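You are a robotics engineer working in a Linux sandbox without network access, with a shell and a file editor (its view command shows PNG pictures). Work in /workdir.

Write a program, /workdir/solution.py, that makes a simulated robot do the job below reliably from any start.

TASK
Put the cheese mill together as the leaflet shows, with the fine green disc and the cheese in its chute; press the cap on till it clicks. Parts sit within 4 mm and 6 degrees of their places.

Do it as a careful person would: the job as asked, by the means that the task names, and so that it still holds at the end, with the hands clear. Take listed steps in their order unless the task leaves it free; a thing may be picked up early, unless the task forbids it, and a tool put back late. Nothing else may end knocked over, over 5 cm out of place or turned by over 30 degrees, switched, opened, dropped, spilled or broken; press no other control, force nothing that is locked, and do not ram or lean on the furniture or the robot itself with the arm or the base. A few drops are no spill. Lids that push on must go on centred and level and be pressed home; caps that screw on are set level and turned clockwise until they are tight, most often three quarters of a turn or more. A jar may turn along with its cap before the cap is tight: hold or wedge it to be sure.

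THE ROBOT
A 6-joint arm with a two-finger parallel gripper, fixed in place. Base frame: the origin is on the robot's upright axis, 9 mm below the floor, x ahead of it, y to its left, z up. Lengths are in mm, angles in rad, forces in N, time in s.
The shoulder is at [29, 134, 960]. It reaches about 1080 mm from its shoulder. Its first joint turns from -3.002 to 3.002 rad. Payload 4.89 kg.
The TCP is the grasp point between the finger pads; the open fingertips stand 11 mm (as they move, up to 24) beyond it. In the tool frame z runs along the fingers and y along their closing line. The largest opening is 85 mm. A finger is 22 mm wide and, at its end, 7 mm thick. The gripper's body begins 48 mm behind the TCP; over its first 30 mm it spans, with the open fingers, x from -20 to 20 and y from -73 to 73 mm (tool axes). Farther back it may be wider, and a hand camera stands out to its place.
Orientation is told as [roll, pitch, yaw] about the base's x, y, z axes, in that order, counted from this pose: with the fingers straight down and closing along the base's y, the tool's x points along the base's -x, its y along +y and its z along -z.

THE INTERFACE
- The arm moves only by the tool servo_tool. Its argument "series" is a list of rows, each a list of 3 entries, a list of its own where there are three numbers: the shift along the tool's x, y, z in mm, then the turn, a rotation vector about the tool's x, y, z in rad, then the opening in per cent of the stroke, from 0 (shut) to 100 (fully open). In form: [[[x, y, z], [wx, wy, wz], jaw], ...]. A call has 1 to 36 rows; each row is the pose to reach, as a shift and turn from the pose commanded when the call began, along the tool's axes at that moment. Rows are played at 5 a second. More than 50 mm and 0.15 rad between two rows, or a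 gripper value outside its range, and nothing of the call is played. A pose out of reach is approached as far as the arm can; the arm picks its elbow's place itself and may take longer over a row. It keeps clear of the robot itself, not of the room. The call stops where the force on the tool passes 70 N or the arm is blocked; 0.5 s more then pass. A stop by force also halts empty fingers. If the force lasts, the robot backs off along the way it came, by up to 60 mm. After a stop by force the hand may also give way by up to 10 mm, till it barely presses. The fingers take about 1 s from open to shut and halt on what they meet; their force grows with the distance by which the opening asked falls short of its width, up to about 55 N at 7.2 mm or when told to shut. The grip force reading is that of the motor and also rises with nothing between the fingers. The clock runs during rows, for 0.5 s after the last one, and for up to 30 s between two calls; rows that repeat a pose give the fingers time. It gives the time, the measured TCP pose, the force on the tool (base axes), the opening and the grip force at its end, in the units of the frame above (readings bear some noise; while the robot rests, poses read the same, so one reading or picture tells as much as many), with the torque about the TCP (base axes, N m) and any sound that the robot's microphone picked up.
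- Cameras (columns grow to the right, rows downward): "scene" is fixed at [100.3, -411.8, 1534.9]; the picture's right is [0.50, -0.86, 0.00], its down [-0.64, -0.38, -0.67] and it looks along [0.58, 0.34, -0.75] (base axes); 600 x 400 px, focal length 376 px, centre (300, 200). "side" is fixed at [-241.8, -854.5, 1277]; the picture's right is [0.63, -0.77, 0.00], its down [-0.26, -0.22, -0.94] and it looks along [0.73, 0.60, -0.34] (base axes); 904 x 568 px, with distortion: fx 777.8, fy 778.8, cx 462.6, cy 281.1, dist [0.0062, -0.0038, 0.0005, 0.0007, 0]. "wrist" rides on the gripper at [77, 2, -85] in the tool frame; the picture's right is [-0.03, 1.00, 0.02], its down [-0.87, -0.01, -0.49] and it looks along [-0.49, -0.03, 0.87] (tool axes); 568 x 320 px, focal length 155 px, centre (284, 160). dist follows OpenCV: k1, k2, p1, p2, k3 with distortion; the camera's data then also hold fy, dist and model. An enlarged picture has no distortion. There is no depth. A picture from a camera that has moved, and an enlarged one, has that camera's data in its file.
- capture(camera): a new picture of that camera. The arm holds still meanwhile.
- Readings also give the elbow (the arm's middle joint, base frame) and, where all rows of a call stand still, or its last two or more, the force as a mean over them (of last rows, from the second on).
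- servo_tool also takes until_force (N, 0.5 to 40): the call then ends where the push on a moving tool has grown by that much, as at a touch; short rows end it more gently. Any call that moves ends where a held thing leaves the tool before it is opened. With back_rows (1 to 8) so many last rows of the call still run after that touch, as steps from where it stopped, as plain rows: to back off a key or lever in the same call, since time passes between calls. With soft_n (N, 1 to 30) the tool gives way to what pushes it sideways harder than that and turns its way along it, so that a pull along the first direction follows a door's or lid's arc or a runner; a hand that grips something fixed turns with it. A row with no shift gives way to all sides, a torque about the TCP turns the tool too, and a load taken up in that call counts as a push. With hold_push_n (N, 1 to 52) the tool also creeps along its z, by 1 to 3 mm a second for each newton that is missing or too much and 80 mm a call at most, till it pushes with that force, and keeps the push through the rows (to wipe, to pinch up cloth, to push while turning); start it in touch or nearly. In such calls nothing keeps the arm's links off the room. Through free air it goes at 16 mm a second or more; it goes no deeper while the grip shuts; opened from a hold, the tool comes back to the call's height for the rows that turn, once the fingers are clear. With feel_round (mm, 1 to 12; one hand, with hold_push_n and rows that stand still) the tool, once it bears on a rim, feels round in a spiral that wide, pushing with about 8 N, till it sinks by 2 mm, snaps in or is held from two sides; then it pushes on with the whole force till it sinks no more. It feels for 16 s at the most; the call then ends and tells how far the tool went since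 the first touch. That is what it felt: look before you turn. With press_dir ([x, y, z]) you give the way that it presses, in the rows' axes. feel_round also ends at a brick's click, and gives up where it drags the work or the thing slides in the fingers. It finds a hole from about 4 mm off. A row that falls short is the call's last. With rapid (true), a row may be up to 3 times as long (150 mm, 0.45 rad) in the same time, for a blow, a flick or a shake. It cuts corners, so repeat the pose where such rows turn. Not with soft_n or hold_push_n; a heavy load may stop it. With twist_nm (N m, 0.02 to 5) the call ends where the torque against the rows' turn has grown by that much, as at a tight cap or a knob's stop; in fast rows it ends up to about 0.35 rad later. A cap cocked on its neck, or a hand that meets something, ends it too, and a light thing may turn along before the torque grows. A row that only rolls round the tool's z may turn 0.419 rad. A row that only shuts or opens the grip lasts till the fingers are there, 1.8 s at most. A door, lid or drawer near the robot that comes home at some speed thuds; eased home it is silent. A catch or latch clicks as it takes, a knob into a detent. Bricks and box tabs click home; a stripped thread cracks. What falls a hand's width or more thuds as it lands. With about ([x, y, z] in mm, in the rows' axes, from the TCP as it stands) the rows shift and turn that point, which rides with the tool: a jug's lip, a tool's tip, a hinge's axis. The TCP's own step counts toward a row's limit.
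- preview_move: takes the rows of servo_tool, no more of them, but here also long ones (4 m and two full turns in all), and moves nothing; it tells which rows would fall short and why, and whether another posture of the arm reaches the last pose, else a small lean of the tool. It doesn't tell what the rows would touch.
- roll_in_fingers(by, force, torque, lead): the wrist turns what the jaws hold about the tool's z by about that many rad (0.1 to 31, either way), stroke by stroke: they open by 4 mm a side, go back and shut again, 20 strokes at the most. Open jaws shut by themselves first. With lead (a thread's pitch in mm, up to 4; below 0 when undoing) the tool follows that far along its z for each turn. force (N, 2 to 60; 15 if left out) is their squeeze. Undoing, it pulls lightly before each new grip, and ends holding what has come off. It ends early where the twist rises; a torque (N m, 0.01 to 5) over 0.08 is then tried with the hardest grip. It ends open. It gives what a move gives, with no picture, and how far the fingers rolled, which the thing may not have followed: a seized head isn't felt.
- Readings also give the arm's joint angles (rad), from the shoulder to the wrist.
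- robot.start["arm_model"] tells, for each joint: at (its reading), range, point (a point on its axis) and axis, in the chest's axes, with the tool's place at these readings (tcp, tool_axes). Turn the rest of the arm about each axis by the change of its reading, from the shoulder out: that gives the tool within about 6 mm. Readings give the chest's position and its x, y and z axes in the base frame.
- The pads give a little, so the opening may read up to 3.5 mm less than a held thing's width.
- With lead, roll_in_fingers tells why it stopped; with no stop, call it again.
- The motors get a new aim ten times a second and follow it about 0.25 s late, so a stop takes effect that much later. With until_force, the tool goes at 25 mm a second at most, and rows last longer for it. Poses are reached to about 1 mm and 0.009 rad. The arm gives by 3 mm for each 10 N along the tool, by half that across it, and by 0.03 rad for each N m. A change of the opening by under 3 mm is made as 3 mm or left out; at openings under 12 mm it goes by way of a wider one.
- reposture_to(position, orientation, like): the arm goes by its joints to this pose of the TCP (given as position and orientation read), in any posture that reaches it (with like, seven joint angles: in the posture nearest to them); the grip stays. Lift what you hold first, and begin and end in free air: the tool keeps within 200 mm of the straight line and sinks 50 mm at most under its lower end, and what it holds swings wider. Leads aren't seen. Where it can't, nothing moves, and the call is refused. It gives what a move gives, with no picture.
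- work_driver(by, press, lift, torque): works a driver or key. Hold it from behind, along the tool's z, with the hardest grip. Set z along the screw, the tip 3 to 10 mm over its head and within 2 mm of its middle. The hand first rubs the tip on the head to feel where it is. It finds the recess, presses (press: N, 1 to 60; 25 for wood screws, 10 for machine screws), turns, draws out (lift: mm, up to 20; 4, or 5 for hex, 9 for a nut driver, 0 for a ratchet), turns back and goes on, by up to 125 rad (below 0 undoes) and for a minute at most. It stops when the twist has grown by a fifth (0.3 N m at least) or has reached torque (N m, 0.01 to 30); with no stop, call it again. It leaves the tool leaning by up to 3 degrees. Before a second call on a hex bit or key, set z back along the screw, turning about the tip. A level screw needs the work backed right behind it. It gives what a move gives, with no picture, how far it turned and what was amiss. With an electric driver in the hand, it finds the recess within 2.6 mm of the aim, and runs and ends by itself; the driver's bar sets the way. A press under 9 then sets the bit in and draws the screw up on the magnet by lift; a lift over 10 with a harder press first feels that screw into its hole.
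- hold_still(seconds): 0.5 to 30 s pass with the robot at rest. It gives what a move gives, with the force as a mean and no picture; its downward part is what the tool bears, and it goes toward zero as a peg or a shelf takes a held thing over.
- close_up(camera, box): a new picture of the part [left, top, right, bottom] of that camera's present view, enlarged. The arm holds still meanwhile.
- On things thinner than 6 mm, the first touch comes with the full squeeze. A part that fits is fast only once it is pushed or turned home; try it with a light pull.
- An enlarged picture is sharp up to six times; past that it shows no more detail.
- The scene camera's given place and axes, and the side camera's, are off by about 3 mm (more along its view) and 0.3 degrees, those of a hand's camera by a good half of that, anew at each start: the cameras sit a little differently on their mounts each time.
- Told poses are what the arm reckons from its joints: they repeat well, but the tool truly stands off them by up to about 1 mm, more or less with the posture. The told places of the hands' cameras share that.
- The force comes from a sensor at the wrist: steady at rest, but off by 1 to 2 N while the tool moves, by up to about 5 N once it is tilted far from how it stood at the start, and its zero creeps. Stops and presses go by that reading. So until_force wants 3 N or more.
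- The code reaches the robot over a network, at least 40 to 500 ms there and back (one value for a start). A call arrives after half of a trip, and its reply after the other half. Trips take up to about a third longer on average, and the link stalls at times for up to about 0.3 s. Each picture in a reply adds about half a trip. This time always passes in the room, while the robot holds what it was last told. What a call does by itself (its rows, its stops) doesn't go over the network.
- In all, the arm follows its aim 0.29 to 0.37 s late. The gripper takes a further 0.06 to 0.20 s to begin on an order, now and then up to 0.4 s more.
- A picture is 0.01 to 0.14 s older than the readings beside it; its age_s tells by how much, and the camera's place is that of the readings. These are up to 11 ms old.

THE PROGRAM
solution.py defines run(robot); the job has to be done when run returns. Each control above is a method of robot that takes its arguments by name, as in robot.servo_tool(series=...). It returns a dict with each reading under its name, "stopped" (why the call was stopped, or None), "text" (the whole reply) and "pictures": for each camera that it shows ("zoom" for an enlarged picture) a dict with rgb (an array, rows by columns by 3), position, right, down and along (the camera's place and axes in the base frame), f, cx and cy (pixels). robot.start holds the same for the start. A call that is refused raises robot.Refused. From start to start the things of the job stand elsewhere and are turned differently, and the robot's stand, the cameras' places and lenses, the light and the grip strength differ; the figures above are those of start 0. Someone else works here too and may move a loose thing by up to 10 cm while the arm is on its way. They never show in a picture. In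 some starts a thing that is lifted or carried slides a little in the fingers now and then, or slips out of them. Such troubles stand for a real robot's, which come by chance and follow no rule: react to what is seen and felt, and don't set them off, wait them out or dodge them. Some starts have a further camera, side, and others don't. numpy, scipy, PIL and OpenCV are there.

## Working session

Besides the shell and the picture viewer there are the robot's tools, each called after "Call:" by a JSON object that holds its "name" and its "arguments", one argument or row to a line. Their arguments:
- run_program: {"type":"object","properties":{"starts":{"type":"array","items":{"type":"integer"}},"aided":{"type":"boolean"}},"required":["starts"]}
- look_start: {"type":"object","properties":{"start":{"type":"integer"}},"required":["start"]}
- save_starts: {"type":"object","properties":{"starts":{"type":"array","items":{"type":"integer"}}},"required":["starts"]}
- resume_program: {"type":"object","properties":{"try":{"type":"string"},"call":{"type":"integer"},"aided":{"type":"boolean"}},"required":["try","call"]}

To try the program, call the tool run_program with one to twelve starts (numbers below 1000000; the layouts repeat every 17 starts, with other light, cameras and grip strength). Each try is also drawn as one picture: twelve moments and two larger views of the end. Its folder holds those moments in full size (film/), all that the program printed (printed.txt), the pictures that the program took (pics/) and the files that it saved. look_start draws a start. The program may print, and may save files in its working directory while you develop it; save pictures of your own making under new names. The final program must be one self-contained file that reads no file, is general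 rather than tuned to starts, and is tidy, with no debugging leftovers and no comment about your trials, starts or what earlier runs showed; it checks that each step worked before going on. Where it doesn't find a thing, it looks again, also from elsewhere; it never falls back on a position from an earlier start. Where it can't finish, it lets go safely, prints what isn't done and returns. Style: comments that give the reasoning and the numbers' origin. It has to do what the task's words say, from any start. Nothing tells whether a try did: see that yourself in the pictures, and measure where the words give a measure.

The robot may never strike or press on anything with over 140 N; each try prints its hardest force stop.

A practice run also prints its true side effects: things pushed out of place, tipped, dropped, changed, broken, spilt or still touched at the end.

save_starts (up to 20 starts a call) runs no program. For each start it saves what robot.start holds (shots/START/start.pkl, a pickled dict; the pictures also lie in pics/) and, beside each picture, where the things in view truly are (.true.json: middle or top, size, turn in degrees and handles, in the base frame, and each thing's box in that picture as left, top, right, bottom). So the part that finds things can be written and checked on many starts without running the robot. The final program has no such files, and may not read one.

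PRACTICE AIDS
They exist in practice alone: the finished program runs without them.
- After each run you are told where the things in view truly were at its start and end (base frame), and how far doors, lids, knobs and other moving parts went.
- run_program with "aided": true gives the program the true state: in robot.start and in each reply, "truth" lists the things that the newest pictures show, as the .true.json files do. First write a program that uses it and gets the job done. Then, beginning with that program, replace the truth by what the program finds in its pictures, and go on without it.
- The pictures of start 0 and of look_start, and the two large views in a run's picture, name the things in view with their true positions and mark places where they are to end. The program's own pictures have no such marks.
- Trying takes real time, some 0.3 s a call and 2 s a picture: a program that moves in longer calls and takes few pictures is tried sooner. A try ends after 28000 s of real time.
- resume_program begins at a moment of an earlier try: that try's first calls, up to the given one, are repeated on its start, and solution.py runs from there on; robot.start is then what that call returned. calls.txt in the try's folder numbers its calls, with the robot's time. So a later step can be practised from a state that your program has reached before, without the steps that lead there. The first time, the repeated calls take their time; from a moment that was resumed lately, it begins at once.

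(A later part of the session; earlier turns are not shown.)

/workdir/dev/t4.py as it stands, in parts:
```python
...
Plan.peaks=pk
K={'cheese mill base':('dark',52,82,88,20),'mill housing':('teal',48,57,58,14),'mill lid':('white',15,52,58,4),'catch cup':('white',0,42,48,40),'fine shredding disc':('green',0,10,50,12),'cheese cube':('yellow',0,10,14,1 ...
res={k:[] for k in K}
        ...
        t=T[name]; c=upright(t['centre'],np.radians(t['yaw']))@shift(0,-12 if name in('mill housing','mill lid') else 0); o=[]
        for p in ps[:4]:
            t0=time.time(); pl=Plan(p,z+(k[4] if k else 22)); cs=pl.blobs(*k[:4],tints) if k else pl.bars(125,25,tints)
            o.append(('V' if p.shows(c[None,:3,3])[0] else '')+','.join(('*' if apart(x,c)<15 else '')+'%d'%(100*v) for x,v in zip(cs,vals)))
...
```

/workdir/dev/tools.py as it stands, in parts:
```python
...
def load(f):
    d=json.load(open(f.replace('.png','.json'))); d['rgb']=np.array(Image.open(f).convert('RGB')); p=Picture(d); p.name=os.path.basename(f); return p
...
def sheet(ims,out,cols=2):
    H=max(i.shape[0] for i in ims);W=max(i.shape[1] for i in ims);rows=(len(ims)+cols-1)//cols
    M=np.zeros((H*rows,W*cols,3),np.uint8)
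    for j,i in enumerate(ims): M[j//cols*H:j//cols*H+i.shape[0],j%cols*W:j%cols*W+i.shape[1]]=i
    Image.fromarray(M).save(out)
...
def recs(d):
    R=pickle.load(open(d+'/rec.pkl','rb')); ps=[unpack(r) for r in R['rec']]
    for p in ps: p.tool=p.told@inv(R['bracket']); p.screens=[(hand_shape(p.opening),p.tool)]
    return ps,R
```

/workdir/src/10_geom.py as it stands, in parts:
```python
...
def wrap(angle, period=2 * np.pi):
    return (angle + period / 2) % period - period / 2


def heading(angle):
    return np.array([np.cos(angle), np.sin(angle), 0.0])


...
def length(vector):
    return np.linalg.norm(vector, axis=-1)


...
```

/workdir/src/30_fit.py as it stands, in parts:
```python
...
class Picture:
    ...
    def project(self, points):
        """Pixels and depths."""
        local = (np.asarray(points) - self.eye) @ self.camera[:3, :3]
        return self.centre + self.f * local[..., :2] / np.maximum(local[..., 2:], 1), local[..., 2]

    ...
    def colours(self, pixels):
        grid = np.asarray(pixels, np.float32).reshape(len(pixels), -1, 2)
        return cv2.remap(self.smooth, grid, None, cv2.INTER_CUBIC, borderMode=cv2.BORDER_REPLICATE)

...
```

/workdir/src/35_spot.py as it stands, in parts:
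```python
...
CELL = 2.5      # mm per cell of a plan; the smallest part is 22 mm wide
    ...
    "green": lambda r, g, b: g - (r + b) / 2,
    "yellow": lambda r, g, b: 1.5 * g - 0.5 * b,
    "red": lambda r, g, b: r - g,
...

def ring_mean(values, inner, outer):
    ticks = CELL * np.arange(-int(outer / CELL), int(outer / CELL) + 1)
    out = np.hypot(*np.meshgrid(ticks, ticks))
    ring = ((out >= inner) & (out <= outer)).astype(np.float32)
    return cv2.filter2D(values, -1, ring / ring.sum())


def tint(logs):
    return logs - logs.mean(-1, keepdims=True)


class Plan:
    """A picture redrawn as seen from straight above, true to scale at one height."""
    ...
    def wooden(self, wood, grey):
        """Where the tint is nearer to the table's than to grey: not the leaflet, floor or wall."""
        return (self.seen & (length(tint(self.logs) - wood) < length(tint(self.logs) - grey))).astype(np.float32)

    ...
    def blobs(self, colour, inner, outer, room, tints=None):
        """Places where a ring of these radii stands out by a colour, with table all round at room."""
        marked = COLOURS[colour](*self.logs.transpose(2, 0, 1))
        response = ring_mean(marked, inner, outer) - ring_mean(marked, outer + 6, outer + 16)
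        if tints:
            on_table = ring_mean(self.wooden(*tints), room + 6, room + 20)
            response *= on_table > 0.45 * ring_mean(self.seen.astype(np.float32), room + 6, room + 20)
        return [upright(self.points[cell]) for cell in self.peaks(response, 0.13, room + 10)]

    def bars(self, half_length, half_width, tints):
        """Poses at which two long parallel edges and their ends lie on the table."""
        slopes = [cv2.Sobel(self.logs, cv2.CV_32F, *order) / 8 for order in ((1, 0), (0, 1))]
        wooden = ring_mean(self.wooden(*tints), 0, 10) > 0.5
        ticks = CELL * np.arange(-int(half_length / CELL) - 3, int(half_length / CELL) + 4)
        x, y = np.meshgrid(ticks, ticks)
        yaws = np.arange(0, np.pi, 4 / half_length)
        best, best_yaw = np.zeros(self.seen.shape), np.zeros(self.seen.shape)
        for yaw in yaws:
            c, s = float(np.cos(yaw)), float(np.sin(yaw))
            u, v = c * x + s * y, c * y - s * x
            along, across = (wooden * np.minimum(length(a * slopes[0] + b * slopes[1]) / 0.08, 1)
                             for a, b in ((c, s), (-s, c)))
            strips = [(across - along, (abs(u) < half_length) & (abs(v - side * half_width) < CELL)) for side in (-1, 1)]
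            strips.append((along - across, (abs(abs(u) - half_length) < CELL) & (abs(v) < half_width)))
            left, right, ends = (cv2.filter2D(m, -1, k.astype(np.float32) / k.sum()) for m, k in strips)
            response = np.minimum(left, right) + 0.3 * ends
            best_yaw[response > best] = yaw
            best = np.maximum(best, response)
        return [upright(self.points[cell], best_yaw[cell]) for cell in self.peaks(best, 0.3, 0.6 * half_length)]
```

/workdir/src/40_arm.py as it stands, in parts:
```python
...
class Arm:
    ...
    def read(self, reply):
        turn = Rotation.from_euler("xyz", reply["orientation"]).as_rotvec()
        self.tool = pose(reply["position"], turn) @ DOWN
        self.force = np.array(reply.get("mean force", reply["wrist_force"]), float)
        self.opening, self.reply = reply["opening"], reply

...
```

View /workdir/pics/a.png

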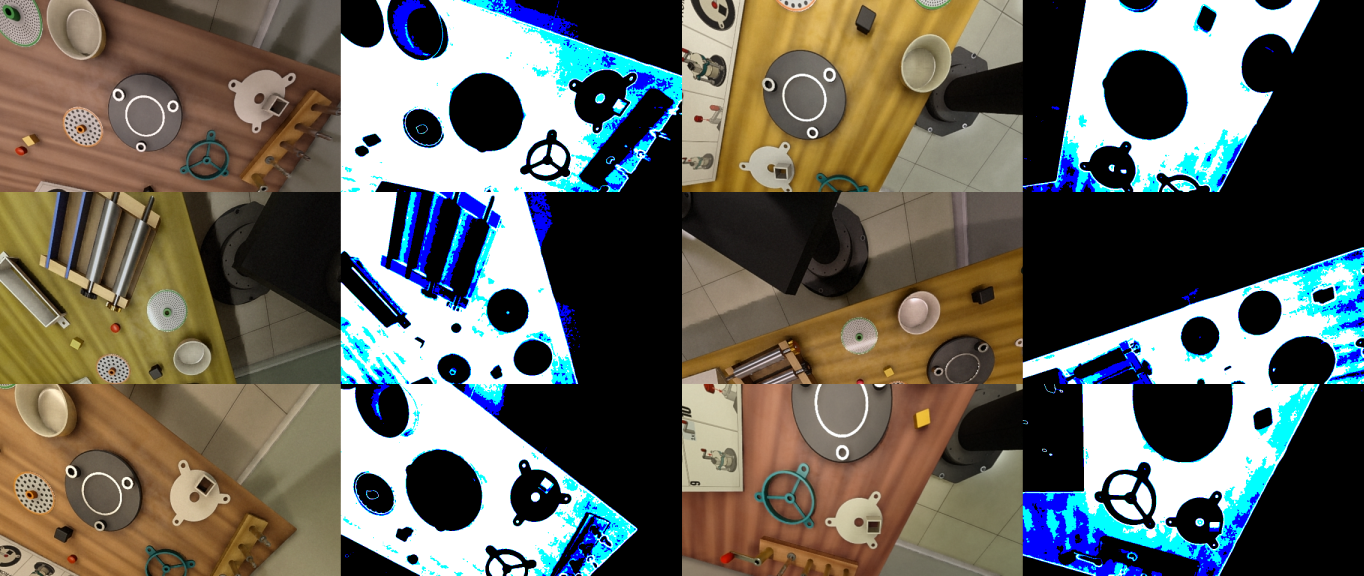

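```bash
cd /workdir; python3 - <<'E'
s=open('src/35_spot.py').read()
s=s.replace('''def ring_mean(values, inner, outer):
    ticks = CELL * np.arange(-int(outer / CELL), int(outer / CELL) + 1)
    out = np.hypot(*np.meshgrid(ticks, ticks))
    ring = ((out >= inner) & (out <= outer)).astype(np.float32)
    return cv2.filter2D(values, -1, ring / ring.sum())
''','''def ring_mean(values, inner, outer, eighth=None):
    """The mean over a ring about each cell, or over one eighth of that ring."""
    ticks = CELL * np.arange(-int(outer / CELL), int(outer / CELL) + 1)
    x, y = np.meshgrid(ticks, ticks)
    ring = (np.hypot(x, y) >= inner) & (np.hypot(x, y) <= outer)
    if eighth is not None:
        ring &= abs(wrap(np.arctan2(y, x) - eighth * np.pi / 4)) < np.pi / 8
    return cv2.filter2D(values, -1, ring.astype(np.float32) / ring.sum())
''')
s=s.replace('''        response = ring_mean(marked, inner, outer) - ring_mean(marked, outer + 6, outer + 16)
''','''        # It must stand out in six directions of eight; the rim of something larger does so in four.
        response = np.sort([ring_mean(marked, inner, outer, k if inner else None)
                            - ring_mean(marked, outer + 6, outer + 15, k) for k in range(8)], 0)[2]
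''')
s=s.replace("length(tint(self.logs) - wood) < length(tint(self.logs) - grey))","1.3 * length(tint(self.logs) - wood) < length(tint(self.logs) - grey))")
s=s.replace('''    "yellow": lambda r, g, b: 1.5 * g - 0.5 * b,''','''    "yellow": lambda r, g, b: g + np.minimum(g - b - 0.5, 0) + 2 * np.minimum(g - r + 0.25, 0),''')
s=s.replace("wooden = ring_mean(self.wooden(*tints), 0, 10) > 0.5","warm = (tint(self.logs) - tints[1]) @ (1, 0, -1) > 0.35\n        wooden = self.seen & (ring_mean(warm.astype(np.float32), 0, 8) > 0.25)")
s=s.replace("            response = np.minimum(left, right) + 0.3 * ends\n","            inside = (abs(u) < half_length) & (abs(v) < half_width)\n            response = (np.minimum(left, right) + 0.3 * ends) * (cv2.filter2D(warm.astype(np.float32), -1, inside / inside.sum()) > 0.7)\n")
open('src/35_spot.py','w').write(s)
s=open('dev/t4.py').read()
s=s.replace("('dark',52,82,88,20)","('white',41,47,88,24)").replace("('white',0,42,48,40)","('white',20,44,48,46)").replace("for p in ps[:4]:","for p in ps[:5:2]:").replace("pl.blobs(*k[:4],tints)","pl.blobs(*k[:4],None if 'base' in name else tints)")
open('dev/t4.py','w').write(s)
E
python3 dev/t4.py
```

```text
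ll base V*57,47,28/59,31,30/V*59,21  V*50,36,32/41,33,17/V*65,17  V63,*57,26/62,39,31/V*60,24,23  V*65,65,59/41,40,23/V*67,34  V*67,51,27/61,38,26/V*63  V*53,53,38/76,42,24/V*62,22
housing V*55,18//V*21  V*83//  V*44,32/20/15  V*97,36,16//  V25,*23/15/  V*55,26/14/V
ill lid V*50,27,23/51,35,29/27  39,35,18/42,21,20/V25,18  V*60,31,15/52,44,30/41  V*67,42,38/45,33,25/38,13  V*49,22,20/51,32,30/20  V*50,37,28/71,45,36/27,23,13
tch cup V52,33,23/V*47,38,32/32  V40,37,*19/V44,28,18/28,15  V52,33,17/V*52,44,33/26,14  V59,45,43/47,41,28/40  V36,25,*19/V*49,37,35/23  V42,39,*23/V*66,51,35/27,20
ng disc V*51,25,21/V*34,18,16/23,17  V*50/V*37/19  21,21/V*27/24  V*57,19,15/V*39,14,14/16  20,20/V*38,23,19/  42,26,23/V42,*40,30/29,26
se cube V*85,59,55/V*73,68,59/23,20,16  47,42,42/V40,38,30/23,17,15  45,36,31/V*36,35,31/15,13  V45,*45,42/V56,*45,33/18,17,15  64,47,40/V77,*70,68/17,16,16  V*116,65,54/V*121,66,59/22,20,19
 pusher 85,65,62/83,63,60/52,44,41  V*91,77,59/80,76,62/50,29,19  V100,67,61/V*86,84,77/V*85,39,24  V*85,82,65/94,93,85/25,21  V103,90,74/103,76,76/25,21,18  V114,60,58/V90,*83,77/V72,62,50
dle cap V*67,32,30/V*68,*36/35,26  39,39,33/V*75,13/  33,33,28/V*67/  V*83,50,48/V*78/13  V*55,44,43//  48,42,35/V*78,22,*22/48,35
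s block V57,57,52/50,46,37/  59,52,39/50,47,47/  58,47,44/57,48,39/  59,42,40/61,59,47/  V43,39,37/61,61,38/  V49,43,35/56,43,37/
0.9260251522064209
```

```bash
cd /workdir; cat > dev/t5.py <<'E'
exec(open('/workdir/dev/tools.py').read())
Ms=pickle.load(open('/workdir/dev/Ms.pkl','rb')); ims=[]
for j,(d,M) in list(enumerate(Ms.items()))[4:]:
    ps,R=recs(d); T=R['truth']; b=T['cheese mill base']; z=b['foot_top_z'][0]
    for p in ps: p.camera=p.told@M
    p=[p for p in ps if p.tag=='cal'][0]
    ring=lambda r,h: np.median(tint(np.log(p.colours(p.project(np.array([(*b['centre'][:2],z+h)+r*heading(a) for a in np.arange(60)*.105]))[0])[:,0]+20)),0)
    tints=(ring(105,0),ring(55,20)); pl=Plan(ps[0],z+22); im=np.clip(np.exp(pl.logs)-20,0,255).astype(np.uint8)
    for cs,col in ((pl.blobs('dark',0,14,20,tints),(0,255,0)),(pl.blobs('yellow',0,10,14,tints),(0,0,255)),(pl.bars(125,25,tints),(255,0,255))):
        for c in cs: cv2.circle(im,tuple(int(v) for v in (c[:2,3]-pl.points[0,0,:2])/CELL),8,col)
    ims.append(im)
sheet(ims,'pics/a.png',2)
E
python3 dev/t5.py
```

```text
(no output)
```

View /workdir/pics/a.png

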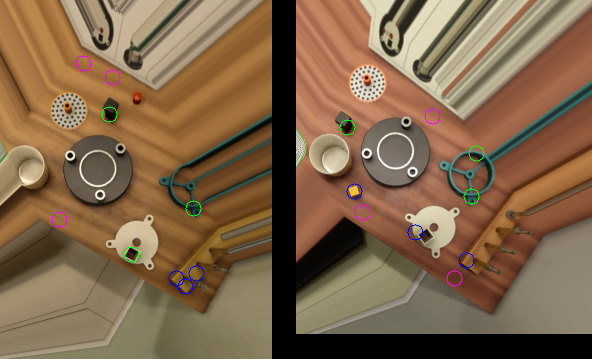

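```bash
cd /workdir && ls -la . src dev runs && cat src/10_geom.py src/20_parts.py
```

```text
.:
total 76
drwxr-xr-x  9 agent agent  4096 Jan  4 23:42 .
drwxr-xr-x 22 root  root   4096 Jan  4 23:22 ..
drwxr-xr-x  2 agent agent  4096 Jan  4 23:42 __pycache__
drwxr-xr-x  2 agent agent  4096 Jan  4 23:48 dev
-rw-r--r--  1 agent agent   607 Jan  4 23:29 mont.py
drwxr-xr-x  2 agent agent  4096 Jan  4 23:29 pics
drwxr-xr-x 11 agent agent  4096 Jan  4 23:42 runs
drwxr-xr-x 19 agent agent  4096 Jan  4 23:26 shots
-rw-r--r--  1 agent agent   915 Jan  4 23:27 show.py
-rw-r--r--  1 agent agent 27739 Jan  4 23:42 solution.py
drwxr-xr-x  2 agent agent  4096 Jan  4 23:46 src
drwxr-xr-x  3 agent agent  4096 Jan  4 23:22 start0

dev:
total 56
drwxr-xr-x 2 agent agent 4096 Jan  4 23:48 .
drwxr-xr-x 9 agent agent 4096 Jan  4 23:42 ..
-rw-r--r-- 1 agent agent 1192 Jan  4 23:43 Ms.pkl
-rwxr-xr-x 1 agent agent   92 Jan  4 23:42 build.sh
-rw-r--r-- 1 agent agent 1437 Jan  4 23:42 collect.py
-rw-r--r-- 1 agent agent 2217 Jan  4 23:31 mini.py
-rw-r--r-- 1 agent agent 1871 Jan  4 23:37 t1.py
-rw-r--r-- 1 agent agent 4744 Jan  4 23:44 t2.py
-rw-r--r-- 1 agent agent 1355 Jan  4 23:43 t3.py
-rw-r--r-- 1 agent agent 1551 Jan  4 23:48 t4.py
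-rw-r--r-- 1 agent agent  859 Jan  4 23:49 t5.py
-rw-r--r-- 1 agent agent 5698 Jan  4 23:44 tools.py

runs:
total 44
drwxr-xr-x 11 agent agent 4096 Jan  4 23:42 .
drwxr-xr-x  9 agent agent 4096 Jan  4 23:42 ..
drwxr-xr-x  4 agent agent 4096 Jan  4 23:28 002_start0
drwxr-xr-x  4 agent agent 4096 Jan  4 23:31 003_start0
drwxr-xr-x  4 agent agent 4096 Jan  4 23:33 004_start0
drwxr-xr-x  4 agent agent 4096 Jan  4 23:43 005_start0
drwxr-xr-x  4 agent agent 4096 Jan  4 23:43 005_start1
drwxr-xr-x  4 agent agent 4096 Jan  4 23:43 005_start13
drwxr-xr-x  4 agent agent 4096 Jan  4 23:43 005_start16
drwxr-xr-x  4 agent agent 4096 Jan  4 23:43 005_start2
drwxr-xr-x  4 agent agent 4096 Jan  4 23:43 005_start6

src:
total 56
drwxr-xr-x 2 agent agent 4096 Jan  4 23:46 .
drwxr-xr-x 9 agent agent 4096 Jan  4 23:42 ..
-rw-r--r-- 1 agent agent 8678 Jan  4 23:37 10_geom.py
-rw-r--r-- 1 agent agent 2362 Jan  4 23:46 20_parts.py
-rw-r--r-- 1 agent agent 9318 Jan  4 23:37 30_fit.py
-rw-r--r-- 1 agent agent 5160 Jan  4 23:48 35_spot.py
-rw-r--r-- 1 agent agent 4439 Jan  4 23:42 40_arm.py
-rw-r--r-- 1 agent agent 1698 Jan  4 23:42 50_eyes.py
import cv2
import numpy as np
from scipy.spatial.transform import Rotation

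# ----------------------------------------------------------------------------------------------
# Poses: 4 x 4 matrices in the base frame, mm and rad
# ----------------------------------------------------------------------------------------------

UP = np.array([0.0, 0.0, 1.0])
THIRD = 2 * np.pi / 3


def pose(at=(0, 0, 0), turn=(0, 0, 0)):
    """The pose at a point, turned by a rotation vector."""
    matrix = np.eye(4)
    matrix[:3, :3] = Rotation.from_rotvec(turn).as_matrix()
    matrix[:3, 3] = at
    return matrix


def shift(x=0.0, y=0.0, z=0.0):
    return pose((x, y, z))


def spin(angle):
    return pose(turn=(0, 0, angle))


def upright(at, yaw=0.0):
    return pose(at, (0, 0, yaw))


def inv(matrix):
    return np.linalg.inv(matrix)


def apply(matrix, points):
    return np.asarray(points, float) @ matrix[:3, :3].T + matrix[:3, 3]


def turn_of(matrix):
    return Rotation.from_matrix(matrix[:3, :3]).as_rotvec()


def yaw_of(matrix):
    return np.arctan2(matrix[1, 0] - matrix[0, 1], matrix[0, 0] + matrix[1, 1])


def tilt_of(matrix):
    return np.arccos(np.clip(matrix[2, 2], -1, 1))


def wrap(angle, period=2 * np.pi):
    return (angle + period / 2) % period - period / 2


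def heading(angle):
    return np.array([np.cos(angle), np.sin(angle), 0.0])


def bearing(vector):
    return np.arctan2(vector[1], vector[0])


def length(vector):
    return np.linalg.norm(vector, axis=-1)


def apart(a, b):
    """The level distance between two poses."""
    return length(a[:2, 3] - b[:2, 3])


# ----------------------------------------------------------------------------------------------
# Shapes: unions of round and square solids, which give their edges and tell what they hide
# ----------------------------------------------------------------------------------------------

SKIN = 0.15     # solids hide only what lies this far behind their surface, so not their own edges


def slab(start, step, low, high):
    """The range of t over which start + t * step lies between low and high."""
    step = np.where(np.abs(step) < 1e-9, 1e-9, step)
    a, b = (low - start) / step, (high - start) / step
    return np.minimum(a, b), np.maximum(a, b)


def line_edge(a, b, outward, step):
    """Rows of [point, tangent, way into free air] along a straight edge, short of its corners."""
    a, b = np.array(a, float), np.array(b, float)
    count = max(1, int(length(b - a) / step))
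    points = a + np.outer((np.arange(count) + 1) / (count + 1), b - a)
    return np.hstack([points, np.tile(np.r_[(b - a) / length(b - a), outward], (count, 1))])


class Round:
    """An upright cylinder or cone, with or without a bore. Pairs of radii are (bottom, top).

    edges names those that show: b and t for the bottom and top rims, B and T for the bore's, s for
    the sides.
    """

    def __init__(self, z0, z1, radius, bore=0.0, at=(0, 0), edges="btBTs"):
        self.z, self.edge_names = (z0, z1), edges
        self.radius, self.bore = np.broadcast_to(radius, 2), np.broadcast_to(bore, 2)
        self.frame = shift(at[0], at[1])

    def edges(self, eye, step):
        for name, radius, z, side, end in zip("btBT", [*self.radius, *self.bore], self.z * 2,
                                              (1, 1, -1, -1), (1, -1, 1, -1)):
            if radius > 0 and name in self.edge_names:
                angle = np.linspace(0, 2 * np.pi, max(16, int(2 * np.pi * radius / step)), False)
                c, s, one = np.cos(angle), np.sin(angle), np.ones(len(angle))
                yield np.c_[radius * c, radius * s, z * one, -s, c, 0 * one,
                            side * c, side * s, end * one]
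        # The sides show where the line of sight grazes the cone, prolonged to the eye's height.
        grazing = self.size_at(self.radius, eye[2]) / max(length(eye[:2]), 1e-6)
        if "s" in self.edge_names and abs(grazing) < 1:
            for side in (-1, 1):
                out = heading(bearing(eye) + side * np.arccos(grazing))
                yield line_edge(out * self.radius[0] + UP * self.z[0],
                                out * self.radius[1] + UP * self.z[1], out, step)

    def size_at(self, pair, z):
        return pair[0] + (pair[1] - pair[0]) * (z - self.z[0]) / (self.z[1] - self.z[0])

    def distance(self, points):
        """About the distance from the surface; below zero inside."""
        out, z = length(points[:, :2]), points[:, 2]
        level = np.clip(z, *self.z)
        across = out - self.size_at(self.radius, level)
        if self.bore[0] > 0:
            across = np.maximum(across, self.size_at(self.bore, level) - out)
        return np.maximum(across, np.maximum(self.z[0] - z, z - self.z[1]))

    def hides(self, points, eye):
        ray = eye - points
        near, far = slab(points[:, 2], ray[:, 2], self.z[0] + SKIN, self.z[1] - SKIN)
        near, far = np.maximum(near, 0), np.minimum(far, 1)

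        def beyond(pair, t):
            at = points + ray * t[:, None]
            return length(at[:, :2]) - self.size_at(pair, at[:, 2])

        # Squared distance from the axis less squared radius is a parabola in t: try its vertex.
        size = self.size_at(self.radius, points[:, 2])
        growth = self.size_at(self.radius, eye[2]) - size
        curve = np.maximum((ray[:, :2] ** 2).sum(1) - growth ** 2, 1e-9)
        vertex = np.clip((size * growth - (points * ray)[:, :2].sum(1)) / curve, near, far)
        hit = (near < far) & (np.min([beyond(self.radius, t) for t in (near, far, vertex)], 0) < -SKIN)
        if self.bore[0] > 0:
            hit &= np.maximum(beyond(self.bore, near), beyond(self.bore, far)) > SKIN
        return hit


class Block:
    """An upright box with half sizes half, with or without a square bore; edges as for Round."""

    def __init__(self, z0, z1, half, bore=0.0, at=(0, 0), yaw=0.0, edges="btBTs"):
        self.z, self.edge_names = (z0, z1), edges
        self.half, self.bore = np.broadcast_to(half, 2), bore
        self.frame = upright((at[0], at[1], 0), yaw)

    def edges(self, eye, step):
        corners = np.array([(1, 1), (-1, 1), (-1, -1), (1, -1), (1, 1)])
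        for a, b in zip(corners, corners[1:]):
            for name, half, z, side, end in zip("btBT", [self.half] * 2 + [self.bore] * 2, self.z * 2,
                                                (1, 1, -1, -1), (1, -1, 1, -1)):
                if np.min(half) > 0 and name in self.edge_names:
                    yield line_edge([*a * half, z], [*b * half, z], [*side * (a + b) / 2, end], step)
            if "s" in self.edge_names:
                yield line_edge([*a * self.half, self.z[0]], [*a * self.half, self.z[1]], [*a, 0], step)

    def distance(self, points):
        out = np.abs(points[:, :2])
        across = (out - self.half).max(1)
        if self.bore > 0:
            across = np.maximum(across, self.bore - out.max(1))
        return np.maximum(across, np.maximum(self.z[0] - points[:, 2], points[:, 2] - self.z[1]))

    def hides(self, points, eye):
        ray = eye - points
        near, far = slab(points, ray, np.r_[-self.half, self.z[0]] + SKIN,
                         np.r_[self.half, self.z[1]] - SKIN)
        near, far = np.maximum(near.max(1), 0), np.minimum(far.min(1), 1)
        hit = near < far
        if self.bore > 0:
            ends = [np.abs(points + ray * t[:, None])[:, :2].max(1) for t in (near, far)]
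            hit &= np.maximum(*ends) > self.bore + SKIN
        return hit


class Shape:
    """A union of solids; step is the spacing of the samples on its edges."""

    def __init__(self, step, *solids):
        self.step, self.solids = step, solids
        self.into = [inv(solid.frame) for solid in solids]

    def distance(self, points):
        return np.min([s.distance(apply(m, points)) for s, m in zip(self.solids, self.into)], 0)

    def hides(self, points, eye):
        return np.any([s.hides(apply(m, points), apply(m, eye))
                       for s, m in zip(self.solids, self.into)], 0)

    def edges(self, eye):
        """Points and tangents of all edges, but for those where two solids join flush."""
        points, tangents, probes = [], [], []
        for solid, into in zip(self.solids, self.into):
            for edge in solid.edges(apply(into, eye), self.step):
                points.append(apply(solid.frame, edge[:, :3]))
                tangents.append(edge[:, 3:6] @ solid.frame[:3, :3].T)
                probes.append(apply(solid.frame, edge[:, :3] + 0.3 * edge[:, 6:]))
        free = self.distance(np.vstack(probes)) > 0
        return np.vstack(points)[free], np.vstack(tangents)[free]


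# ----------------------------------------------------------------------------------------------
# The parts, as measured in close-ups from several sides. Each has its origin on its axis, at its foot.
# ----------------------------------------------------------------------------------------------

# The legs stand 122, 116 and 122 degrees apart, so housing and lid fit only one way round.
LEG_ANGLES = np.radians([90, 212, 328])
LEG_PLACES = [70 * heading(angle) for angle in LEG_ANGLES]
CHUTE = (0.0, -33.0)


def lugs(height):
    for angle, at in zip(LEG_ANGLES, LEG_PLACES):
        yield Round(0, height, 10.4, 5, at)
        yield Block(0, height, (5, 10.4), at=59 * heading(angle), yaw=angle, edges="bt")
        for side in (-1, 1):
            beside = 67 * heading(angle) + side * 8 * heading(angle + np.pi / 2)
            yield Block(0, height, (3, 2.4), at=beside, yaw=angle, edges="")


BASE = Shape(2.5, Round(0, 17.3, 88, edges="ts"), Round(17.3, 20, (88, 86), edges=""),
             Round(20, 24, 45.9, 41.75, edges="tT"),
             *[Round(20, 38, 11.85, 7.25, at, edges="btTs") for at in LEG_PLACES])
CUP = Shape(2.5, Round(0, 3.2, (38, 40), edges=""), Round(3.2, 47.5, (40, 46.8), (37.6, 44.6), edges="btBs"))
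LEG = Shape(1.2, Round(0, 86, 6.95), Round(86, 115, 3.95, edges="bs"), Round(115, 119, (3.95, 2.2), edges="ts"))
HOUSING = Shape(2.5, Round(0, 22, 55.85, 51.85), Round(0, 12, 10.8, 5.4), *lugs(8),
                *[Block(0, 7, (22, 2.6), at=32 * heading(a), yaw=a, edges="bt") for a in LEG_ANGLES])
SPINDLE = Shape(1.2, Round(0, 16, 4.95, edges="bs"), Round(16, 20.2, 10.95), Round(20.2, 106, 4.95, edges="bs"),
                Round(106, 108, (4.95, 3.45), edges="t"))
DISC = Shape(2, Round(0, 2.2, 49.9, edges="t"), Round(2.2, 2.6, 46.3, edges="b"),
             Round(2.4, 18, 9.95, 5.5, edges="btTs"))
LID = Shape(2, Round(0, 3.6, 56.15, 11.5), Block(3.6, 36, 16, 13, CHUTE), *lugs(3.6))
CHEESE = Shape(1, Block(0.7, 21.4, 10.8))
PUSHER = Shape(1.2, Block(0.3, 25.3, 11.4, edges="bs"), Block(25.3, 34.9, 14.65))
CRANK = Shape(1.5, Round(0, 60, 9.9, 5.4), Block(54.4, 59.8, (27, 5.8), at=(35, 0)),
              Round(63, 83, 8.9, at=(55, 0), edges="s"), Round(83, 88.3, (8.9, 6), at=(55, 0), edges="bts"))
CAP = Shape(1, Round(0, 14.2, 11), Round(14.2, 17, (11, 3), edges=""))
RACK = Shape(4, Block(0, 22, (125.1, 25)))
```

```bash
cd /workdir && cat src/30_fit.py src/35_spot.py
```

```text
# ----------------------------------------------------------------------------------------------
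# Pictures, and fitting shapes to the edges in them
# ----------------------------------------------------------------------------------------------

class Picture:
    """A picture with its pinhole camera; screens are (shape, pose) of what blocks its view."""

    def __init__(self, data):
        self.rgb = np.asarray(data["rgb"], np.float32)
        self.f, self.centre = data["f"], np.array([data["cx"], data["cy"]]) - 0.5
        axes = Rotation.from_matrix(np.array([data[k] for k in ("right", "down", "along")]).T)
        self.told = self.camera = pose(data["position"], axes.as_rotvec())
        self.size = np.array(self.rgb.shape[1::-1])
        self.screens = []
        self.smooth = cv2.GaussianBlur(self.rgb, (0, 0), 0.8)
        # Most of a picture is plain, so the median step between pixels is its grain.
        self.grain = np.median(length(np.diff(self.smooth[::4], axis=1)))

    @property
    def eye(self):
        return self.camera[:3, 3]

    def project(self, points):
        """Pixels and depths."""
        local = (np.asarray(points) - self.eye) @ self.camera[:3, :3]
        return self.centre + self.f * local[..., :2] / np.maximum(local[..., 2:], 1), local[..., 2]

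    def on_level(self, pixel, z):
        """The point at height z that a pixel shows."""
        ray = self.camera[:3, :3] @ np.r_[(np.asarray(pixel) - self.centre) / self.f, 1]
        return self.eye + ray * (z - self.eye[2]) / min(ray[2], -1e-3)

    def shows(self, points, screens=()):
        pixels, depth = self.project(points)
        seen = (depth > 20) & (pixels > 2).all(1) & (pixels < self.size - 3).all(1)
        for shape, at in [*self.screens, *screens]:
            into = inv(at)
            seen[seen] = ~shape.hides(apply(into, points[seen]), apply(into, self.eye))
        return seen

    def outline(self, shape, at, screens=()):
        """The visible edge points of a shape, their pixels and the edges' normals in the picture."""
        points, tangents = shape.edges(apply(inv(at), self.eye))
        points, tangents = apply(at, points), tangents @ at[:3, :3].T
        pixels, depth = self.project(points)
        along = (self.project(points + 0.1 * tangents)[0] - pixels) / 0.1
        # An edge that points nearly at the camera is too foreshortened to tell anything.
        seen = self.shows(points, [(shape, at), *screens]) & (length(along) * depth > 0.2 * self.f)
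        normals = along[seen, ::-1] * (1, -1)
        return points[seen], pixels[seen], normals / length(normals)[:, None]

    def colours(self, pixels):
        grid = np.asarray(pixels, np.float32).reshape(len(pixels), -1, 2)
        return cv2.remap(self.smooth, grid, None, cv2.INTER_CUBIC, borderMode=cv2.BORDER_REPLICATE)

    def clearness(self, step, brightness):
        """0 to 1: how surely a colour step per pixel is an edge, and not grain or wood figure."""
        return step ** 2 / (step ** 2 + (1.5 * self.grain + 0.015 * brightness + 0.5) ** 2)

    def edges_across(self, pixels, normals, reach):
        """Along each normal, per pixel step: how clear an edge peaks there, and exactly where."""
        steps = np.arange(-reach - 2, reach + 3)
        line = pixels[:, None] + normals[:, None] * steps[:, None]
        beside = normals[:, None, ::-1] * (1.2, -1.2)
        profile = sum(self.colours(line + k * beside) for k in (-1, 0, 1)) / 3
        slope = length(profile[:, 2:] - profile[:, :-2]) / 2
        before, here, after = slope[:, :-2], slope[:, 1:-1], slope[:, 2:]
        # Sharpening in the camera rings beside strong edges; those echoes are left out.
        peak = (here >= before) & (here > after) & (here > 0.25 * cv2.dilate(here, np.ones((1, 9))))
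        place = steps[2:-2] + peak * 0.5 * (after - before) / np.maximum(2 * here - before - after, 1e-6)
        return peak * self.clearness(here, profile[:, 2:-2].mean(2)), place

    def edge_maps(self, slack):
        """For 8 directions, the clearest edge across that direction within slack pixels."""
        gx, gy = (cv2.Sobel(self.smooth, cv2.CV_32F, *order) / 8 for order in ((1, 0), (0, 1)))
        xx, xy, yy = (gx * gx).sum(2), (gx * gy).sum(2), (gy * gy).sum(2)
        clear = self.clearness(np.sqrt(xx + yy) / 1.5, self.smooth.mean(2))
        direction = 0.5 * np.arctan2(2 * xy, xx - yy)
        disc = cv2.getStructuringElement(cv2.MORPH_ELLIPSE, (2 * slack + 1,) * 2)
        maps = [cv2.dilate(clear * np.cos(direction - np.float32(k * np.pi / 8)) ** 8, disc)
                for k in range(8)]
        return np.array([cv2.GaussianBlur(m, (0, 0), 0.5 * slack + 0.3) for m in maps])


def search(shape, at, pictures, span, step, yaws=(0.0,), screens=()):
    """The best pose on a level grid within span of a first guess, and the share of edges it explains."""
    ticks = step * np.arange(-round(span / step), round(span / step) + 1)
    moves = np.array([(x, y, 0) for x in ticks for y in ticks])
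    turned = [shift(*at[:3, 3]) @ spin(yaw) @ shift(*-at[:3, 3]) @ at for yaw in yaws]
    total, count = np.zeros((len(turned), len(moves))), np.zeros((len(turned), 1))
    for picture in pictures:
        maps = picture.edge_maps(int(np.clip(0.6 * step * picture.f / length(at[:3, 3] - picture.eye), 1, 9)))
        for i, trial in enumerate(turned):
            points, _, normals = picture.outline(shape, trial, screens)
            thin = slice(None, None, len(points) // 200 + 1)
            pixels = np.rint(picture.project(points[thin] + moves[:, None])[0])
            pixels = np.clip(pixels, 0, picture.size - 1).astype(int)
            way = np.rint(bearing(normals[thin].T) * 8 / np.pi).astype(int)
            # Clutter has edges in all directions, so those along the wrong one count against it.
            across, along = (maps[(way + k) % 8, pixels[..., 1], pixels[..., 0]] for k in (0, 4))
            total[i] += (across - 0.5 * along).sum(1)
            count[i] += len(way)
    score = total / (count + 10)
    i, j = np.unravel_index(score.argmax(), score.shape)
    return shift(*moves[j]) @ turned[i], score[i, j]


def twist_rows(points, pulls, frame):
    """How edge offsets change with a small shift and turn in a frame; pulls is their change per mm."""
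    axes = frame[:3, :3]
    return np.hstack([pulls @ axes, np.cross(points - frame[:3, 3], pulls) @ axes])


class Fit:
    """A shape's pose, refined till its edges lie on those in the pictures.

    slack holds the uncertainty of the first guess: three shifts and three turns in the axes of frame
    (level axes at the shape if left out). With mount_slack, the hand camera's seat is refined too.
    score is the share of the edges that were found, spread the uncertainty that is left.
    """

    def __init__(self, shape, at, pictures, slack, frame=None, screens=(), mount_slack=None,
                 widths=(4.0, 2.0, 1.2, 0.8)):
        frame = shift(*at[:3, 3]) if frame is None else frame
        stiffness = np.diag(1 / np.maximum(np.r_[slack, mount_slack or [0] * 6], 1e-6) ** 2)
        cameras = [picture.camera for picture in pictures]
        change = np.zeros(12)
        self.at, self.score, self.count, self.spread = at, 0.0, 0, np.array(slack)
        for width in widths:
            found = [self.measure(shape, picture, frame, screens, int(3 * width + 1)) for picture in pictures]
            found = [item for item in found if item]
            if not found:
                return
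            rows, clear, place = (np.vstack(column) for column in zip(*found))
            more, every = np.zeros(12), np.arange(len(rows))
            for _ in range(6):
                # Each sample takes the clearest edge near where it is now expected.
                likely = clear * np.exp(-0.5 * ((place - (rows @ more)[:, None]) / width) ** 2)
                best = likely.argmax(1)
                # Neighbouring samples share their errors, so each counts as good to 1.5 widths only.
                weighted = rows.T * likely[every, best] / (1.5 * width) ** 2
                normal = weighted @ rows + stiffness
                more = np.linalg.solve(normal, weighted @ place[every, best] - stiffness @ change)
            change += more
            self.at = frame @ pose(change[:3], change[3:6]) @ inv(frame) @ at
            self.mount = pose(change[6:9], change[9:])
            if mount_slack:
                for picture, camera in zip(pictures, cameras):
                    picture.camera = camera @ self.mount
        miss = place - (rows @ more)[:, None]
        self.count = len(rows)
        self.score = (clear * np.exp(-0.5 * (miss / 1.5) ** 2)).max(1).sum() / (self.count + 5)
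        self.spread = np.sqrt(np.diag(np.linalg.inv(normal)))[:6]

    def measure(self, shape, picture, frame, screens, reach):
        points, pixels, normals = picture.outline(shape, self.at, screens)
        if len(points) < 5:
            return None
        pulls = np.c_[normals * picture.f, -(normals * (pixels - picture.centre)).sum(1)]
        pulls = pulls @ picture.camera[:3, :3].T / picture.project(points)[1][:, None]
        rows = np.hstack([twist_rows(points, pulls, frame), -twist_rows(points, pulls, picture.camera)])
        return (rows, *picture.edges_across(pixels, normals, reach))


# ----------------------------------------------------------------------------------------------
# Spotting parts in a wide picture: colour proposes places, and a close-up's edges then decide
# ----------------------------------------------------------------------------------------------

CELL = 2.5      # mm per cell of a plan; the smallest part is 22 mm wide

# What marks each colour, from the logarithms of red, green and blue. Only differences between a
# place and its surroundings are used, so the light's strength and cast drop out.
COLOURS = {
    "dark": lambda r, g, b: -r,
    "white": lambda r, g, b: (g + b) / 2,
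    "teal": lambda r, g, b: (g + b) / 2 - r,
    "green": lambda r, g, b: g - (r + b) / 2,
    "yellow": lambda r, g, b: g + np.minimum(g - b - 0.5, 0) + 2 * np.minimum(g - r + 0.25, 0),
    "red": lambda r, g, b: r - g,
}


def ring_mean(values, inner, outer, eighth=None):
    """The mean over a ring about each cell, or over one eighth of that ring."""
    ticks = CELL * np.arange(-int(outer / CELL), int(outer / CELL) + 1)
    x, y = np.meshgrid(ticks, ticks)
    ring = (np.hypot(x, y) >= inner) & (np.hypot(x, y) <= outer)
    if eighth is not None:
        ring &= abs(wrap(np.arctan2(y, x) - eighth * np.pi / 4)) < np.pi / 8
    return cv2.filter2D(values, -1, ring.astype(np.float32) / ring.sum())


def tint(logs):
    return logs - logs.mean(-1, keepdims=True)


class Plan:
    """A picture redrawn as seen from straight above, true to scale at one height."""

    def __init__(self, picture, z):
        corners = np.array([picture.on_level(picture.size * c, z)[:2] for c in np.ndindex(2, 2)])
        corners = np.clip(corners, picture.eye[:2] - 650, picture.eye[:2] + 650)
        x, y = np.meshgrid(*(np.arange(a, b + CELL, CELL) for a, b in zip(corners.min(0), corners.max(0))))
        self.points = np.dstack([x, y, np.full_like(x, z)])
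        self.seen = picture.shows(self.points.reshape(-1, 3)).reshape(x.shape)
        self.logs = np.log(np.maximum(picture.colours(picture.project(self.points)[0]), 0) + 20)

    def wooden(self, wood, grey):
        """Where the tint is nearer to the table's than to grey: not the leaflet, floor or wall."""
        return (self.seen & (1.3 * length(tint(self.logs) - wood) < length(tint(self.logs) - grey))).astype(np.float32)

    def peaks(self, response, least, spacing, count=3):
        response = np.where(self.seen, response, 0)
        for _ in range(count):
            cell = np.unravel_index(response.argmax(), response.shape)
            if response[cell] < least:
                return
            yield cell
            response[length(self.points - self.points[cell]) < spacing] = 0

    def blobs(self, colour, inner, outer, room, tints=None):
        """Places where a ring of these radii stands out by a colour, with table all round at room."""
        marked = COLOURS[colour](*self.logs.transpose(2, 0, 1))
        # It must stand out in six directions of eight; the rim of something larger does so in four.
        response = np.sort([ring_mean(marked, inner, outer, k if inner else None)
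                            - ring_mean(marked, outer + 6, outer + 15, k) for k in range(8)], 0)[2]
        if tints:
            on_table = ring_mean(self.wooden(*tints), room + 6, room + 20)
            response *= on_table > 0.45 * ring_mean(self.seen.astype(np.float32), room + 6, room + 20)
        return [upright(self.points[cell]) for cell in self.peaks(response, 0.13, room + 10)]

    def bars(self, half_length, half_width, tints):
        """Poses at which two long parallel edges and their ends lie on the table."""
        slopes = [cv2.Sobel(self.logs, cv2.CV_32F, *order) / 8 for order in ((1, 0), (0, 1))]
        warm = (tint(self.logs) - tints[1]) @ (1, 0, -1) > 0.35
        wooden = self.seen & (ring_mean(warm.astype(np.float32), 0, 8) > 0.25)
        ticks = CELL * np.arange(-int(half_length / CELL) - 3, int(half_length / CELL) + 4)
        x, y = np.meshgrid(ticks, ticks)
        yaws = np.arange(0, np.pi, 4 / half_length)
        best, best_yaw = np.zeros(self.seen.shape), np.zeros(self.seen.shape)
        for yaw in yaws:
            c, s = float(np.cos(yaw)), float(np.sin(yaw))
            u, v = c * x + s * y, c * y - s * x
            along, across = (wooden * np.minimum(length(a * slopes[0] + b * slopes[1]) / 0.08, 1)
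                             for a, b in ((c, s), (-s, c)))
            strips = [(across - along, (abs(u) < half_length) & (abs(v - side * half_width) < CELL)) for side in (-1, 1)]
            strips.append((along - across, (abs(abs(u) - half_length) < CELL) & (abs(v) < half_width)))
            left, right, ends = (cv2.filter2D(m, -1, k.astype(np.float32) / k.sum()) for m, k in strips)
            inside = (abs(u) < half_length) & (abs(v) < half_width)
            response = (np.minimum(left, right) + 0.3 * ends) * (cv2.filter2D(warm.astype(np.float32), -1, inside / inside.sum()) > 0.7)
            best_yaw[response > best] = yaw
            best = np.maximum(best, response)
        return [upright(self.points[cell], best_yaw[cell]) for cell in self.peaks(best, 0.3, 0.6 * half_length)]
```

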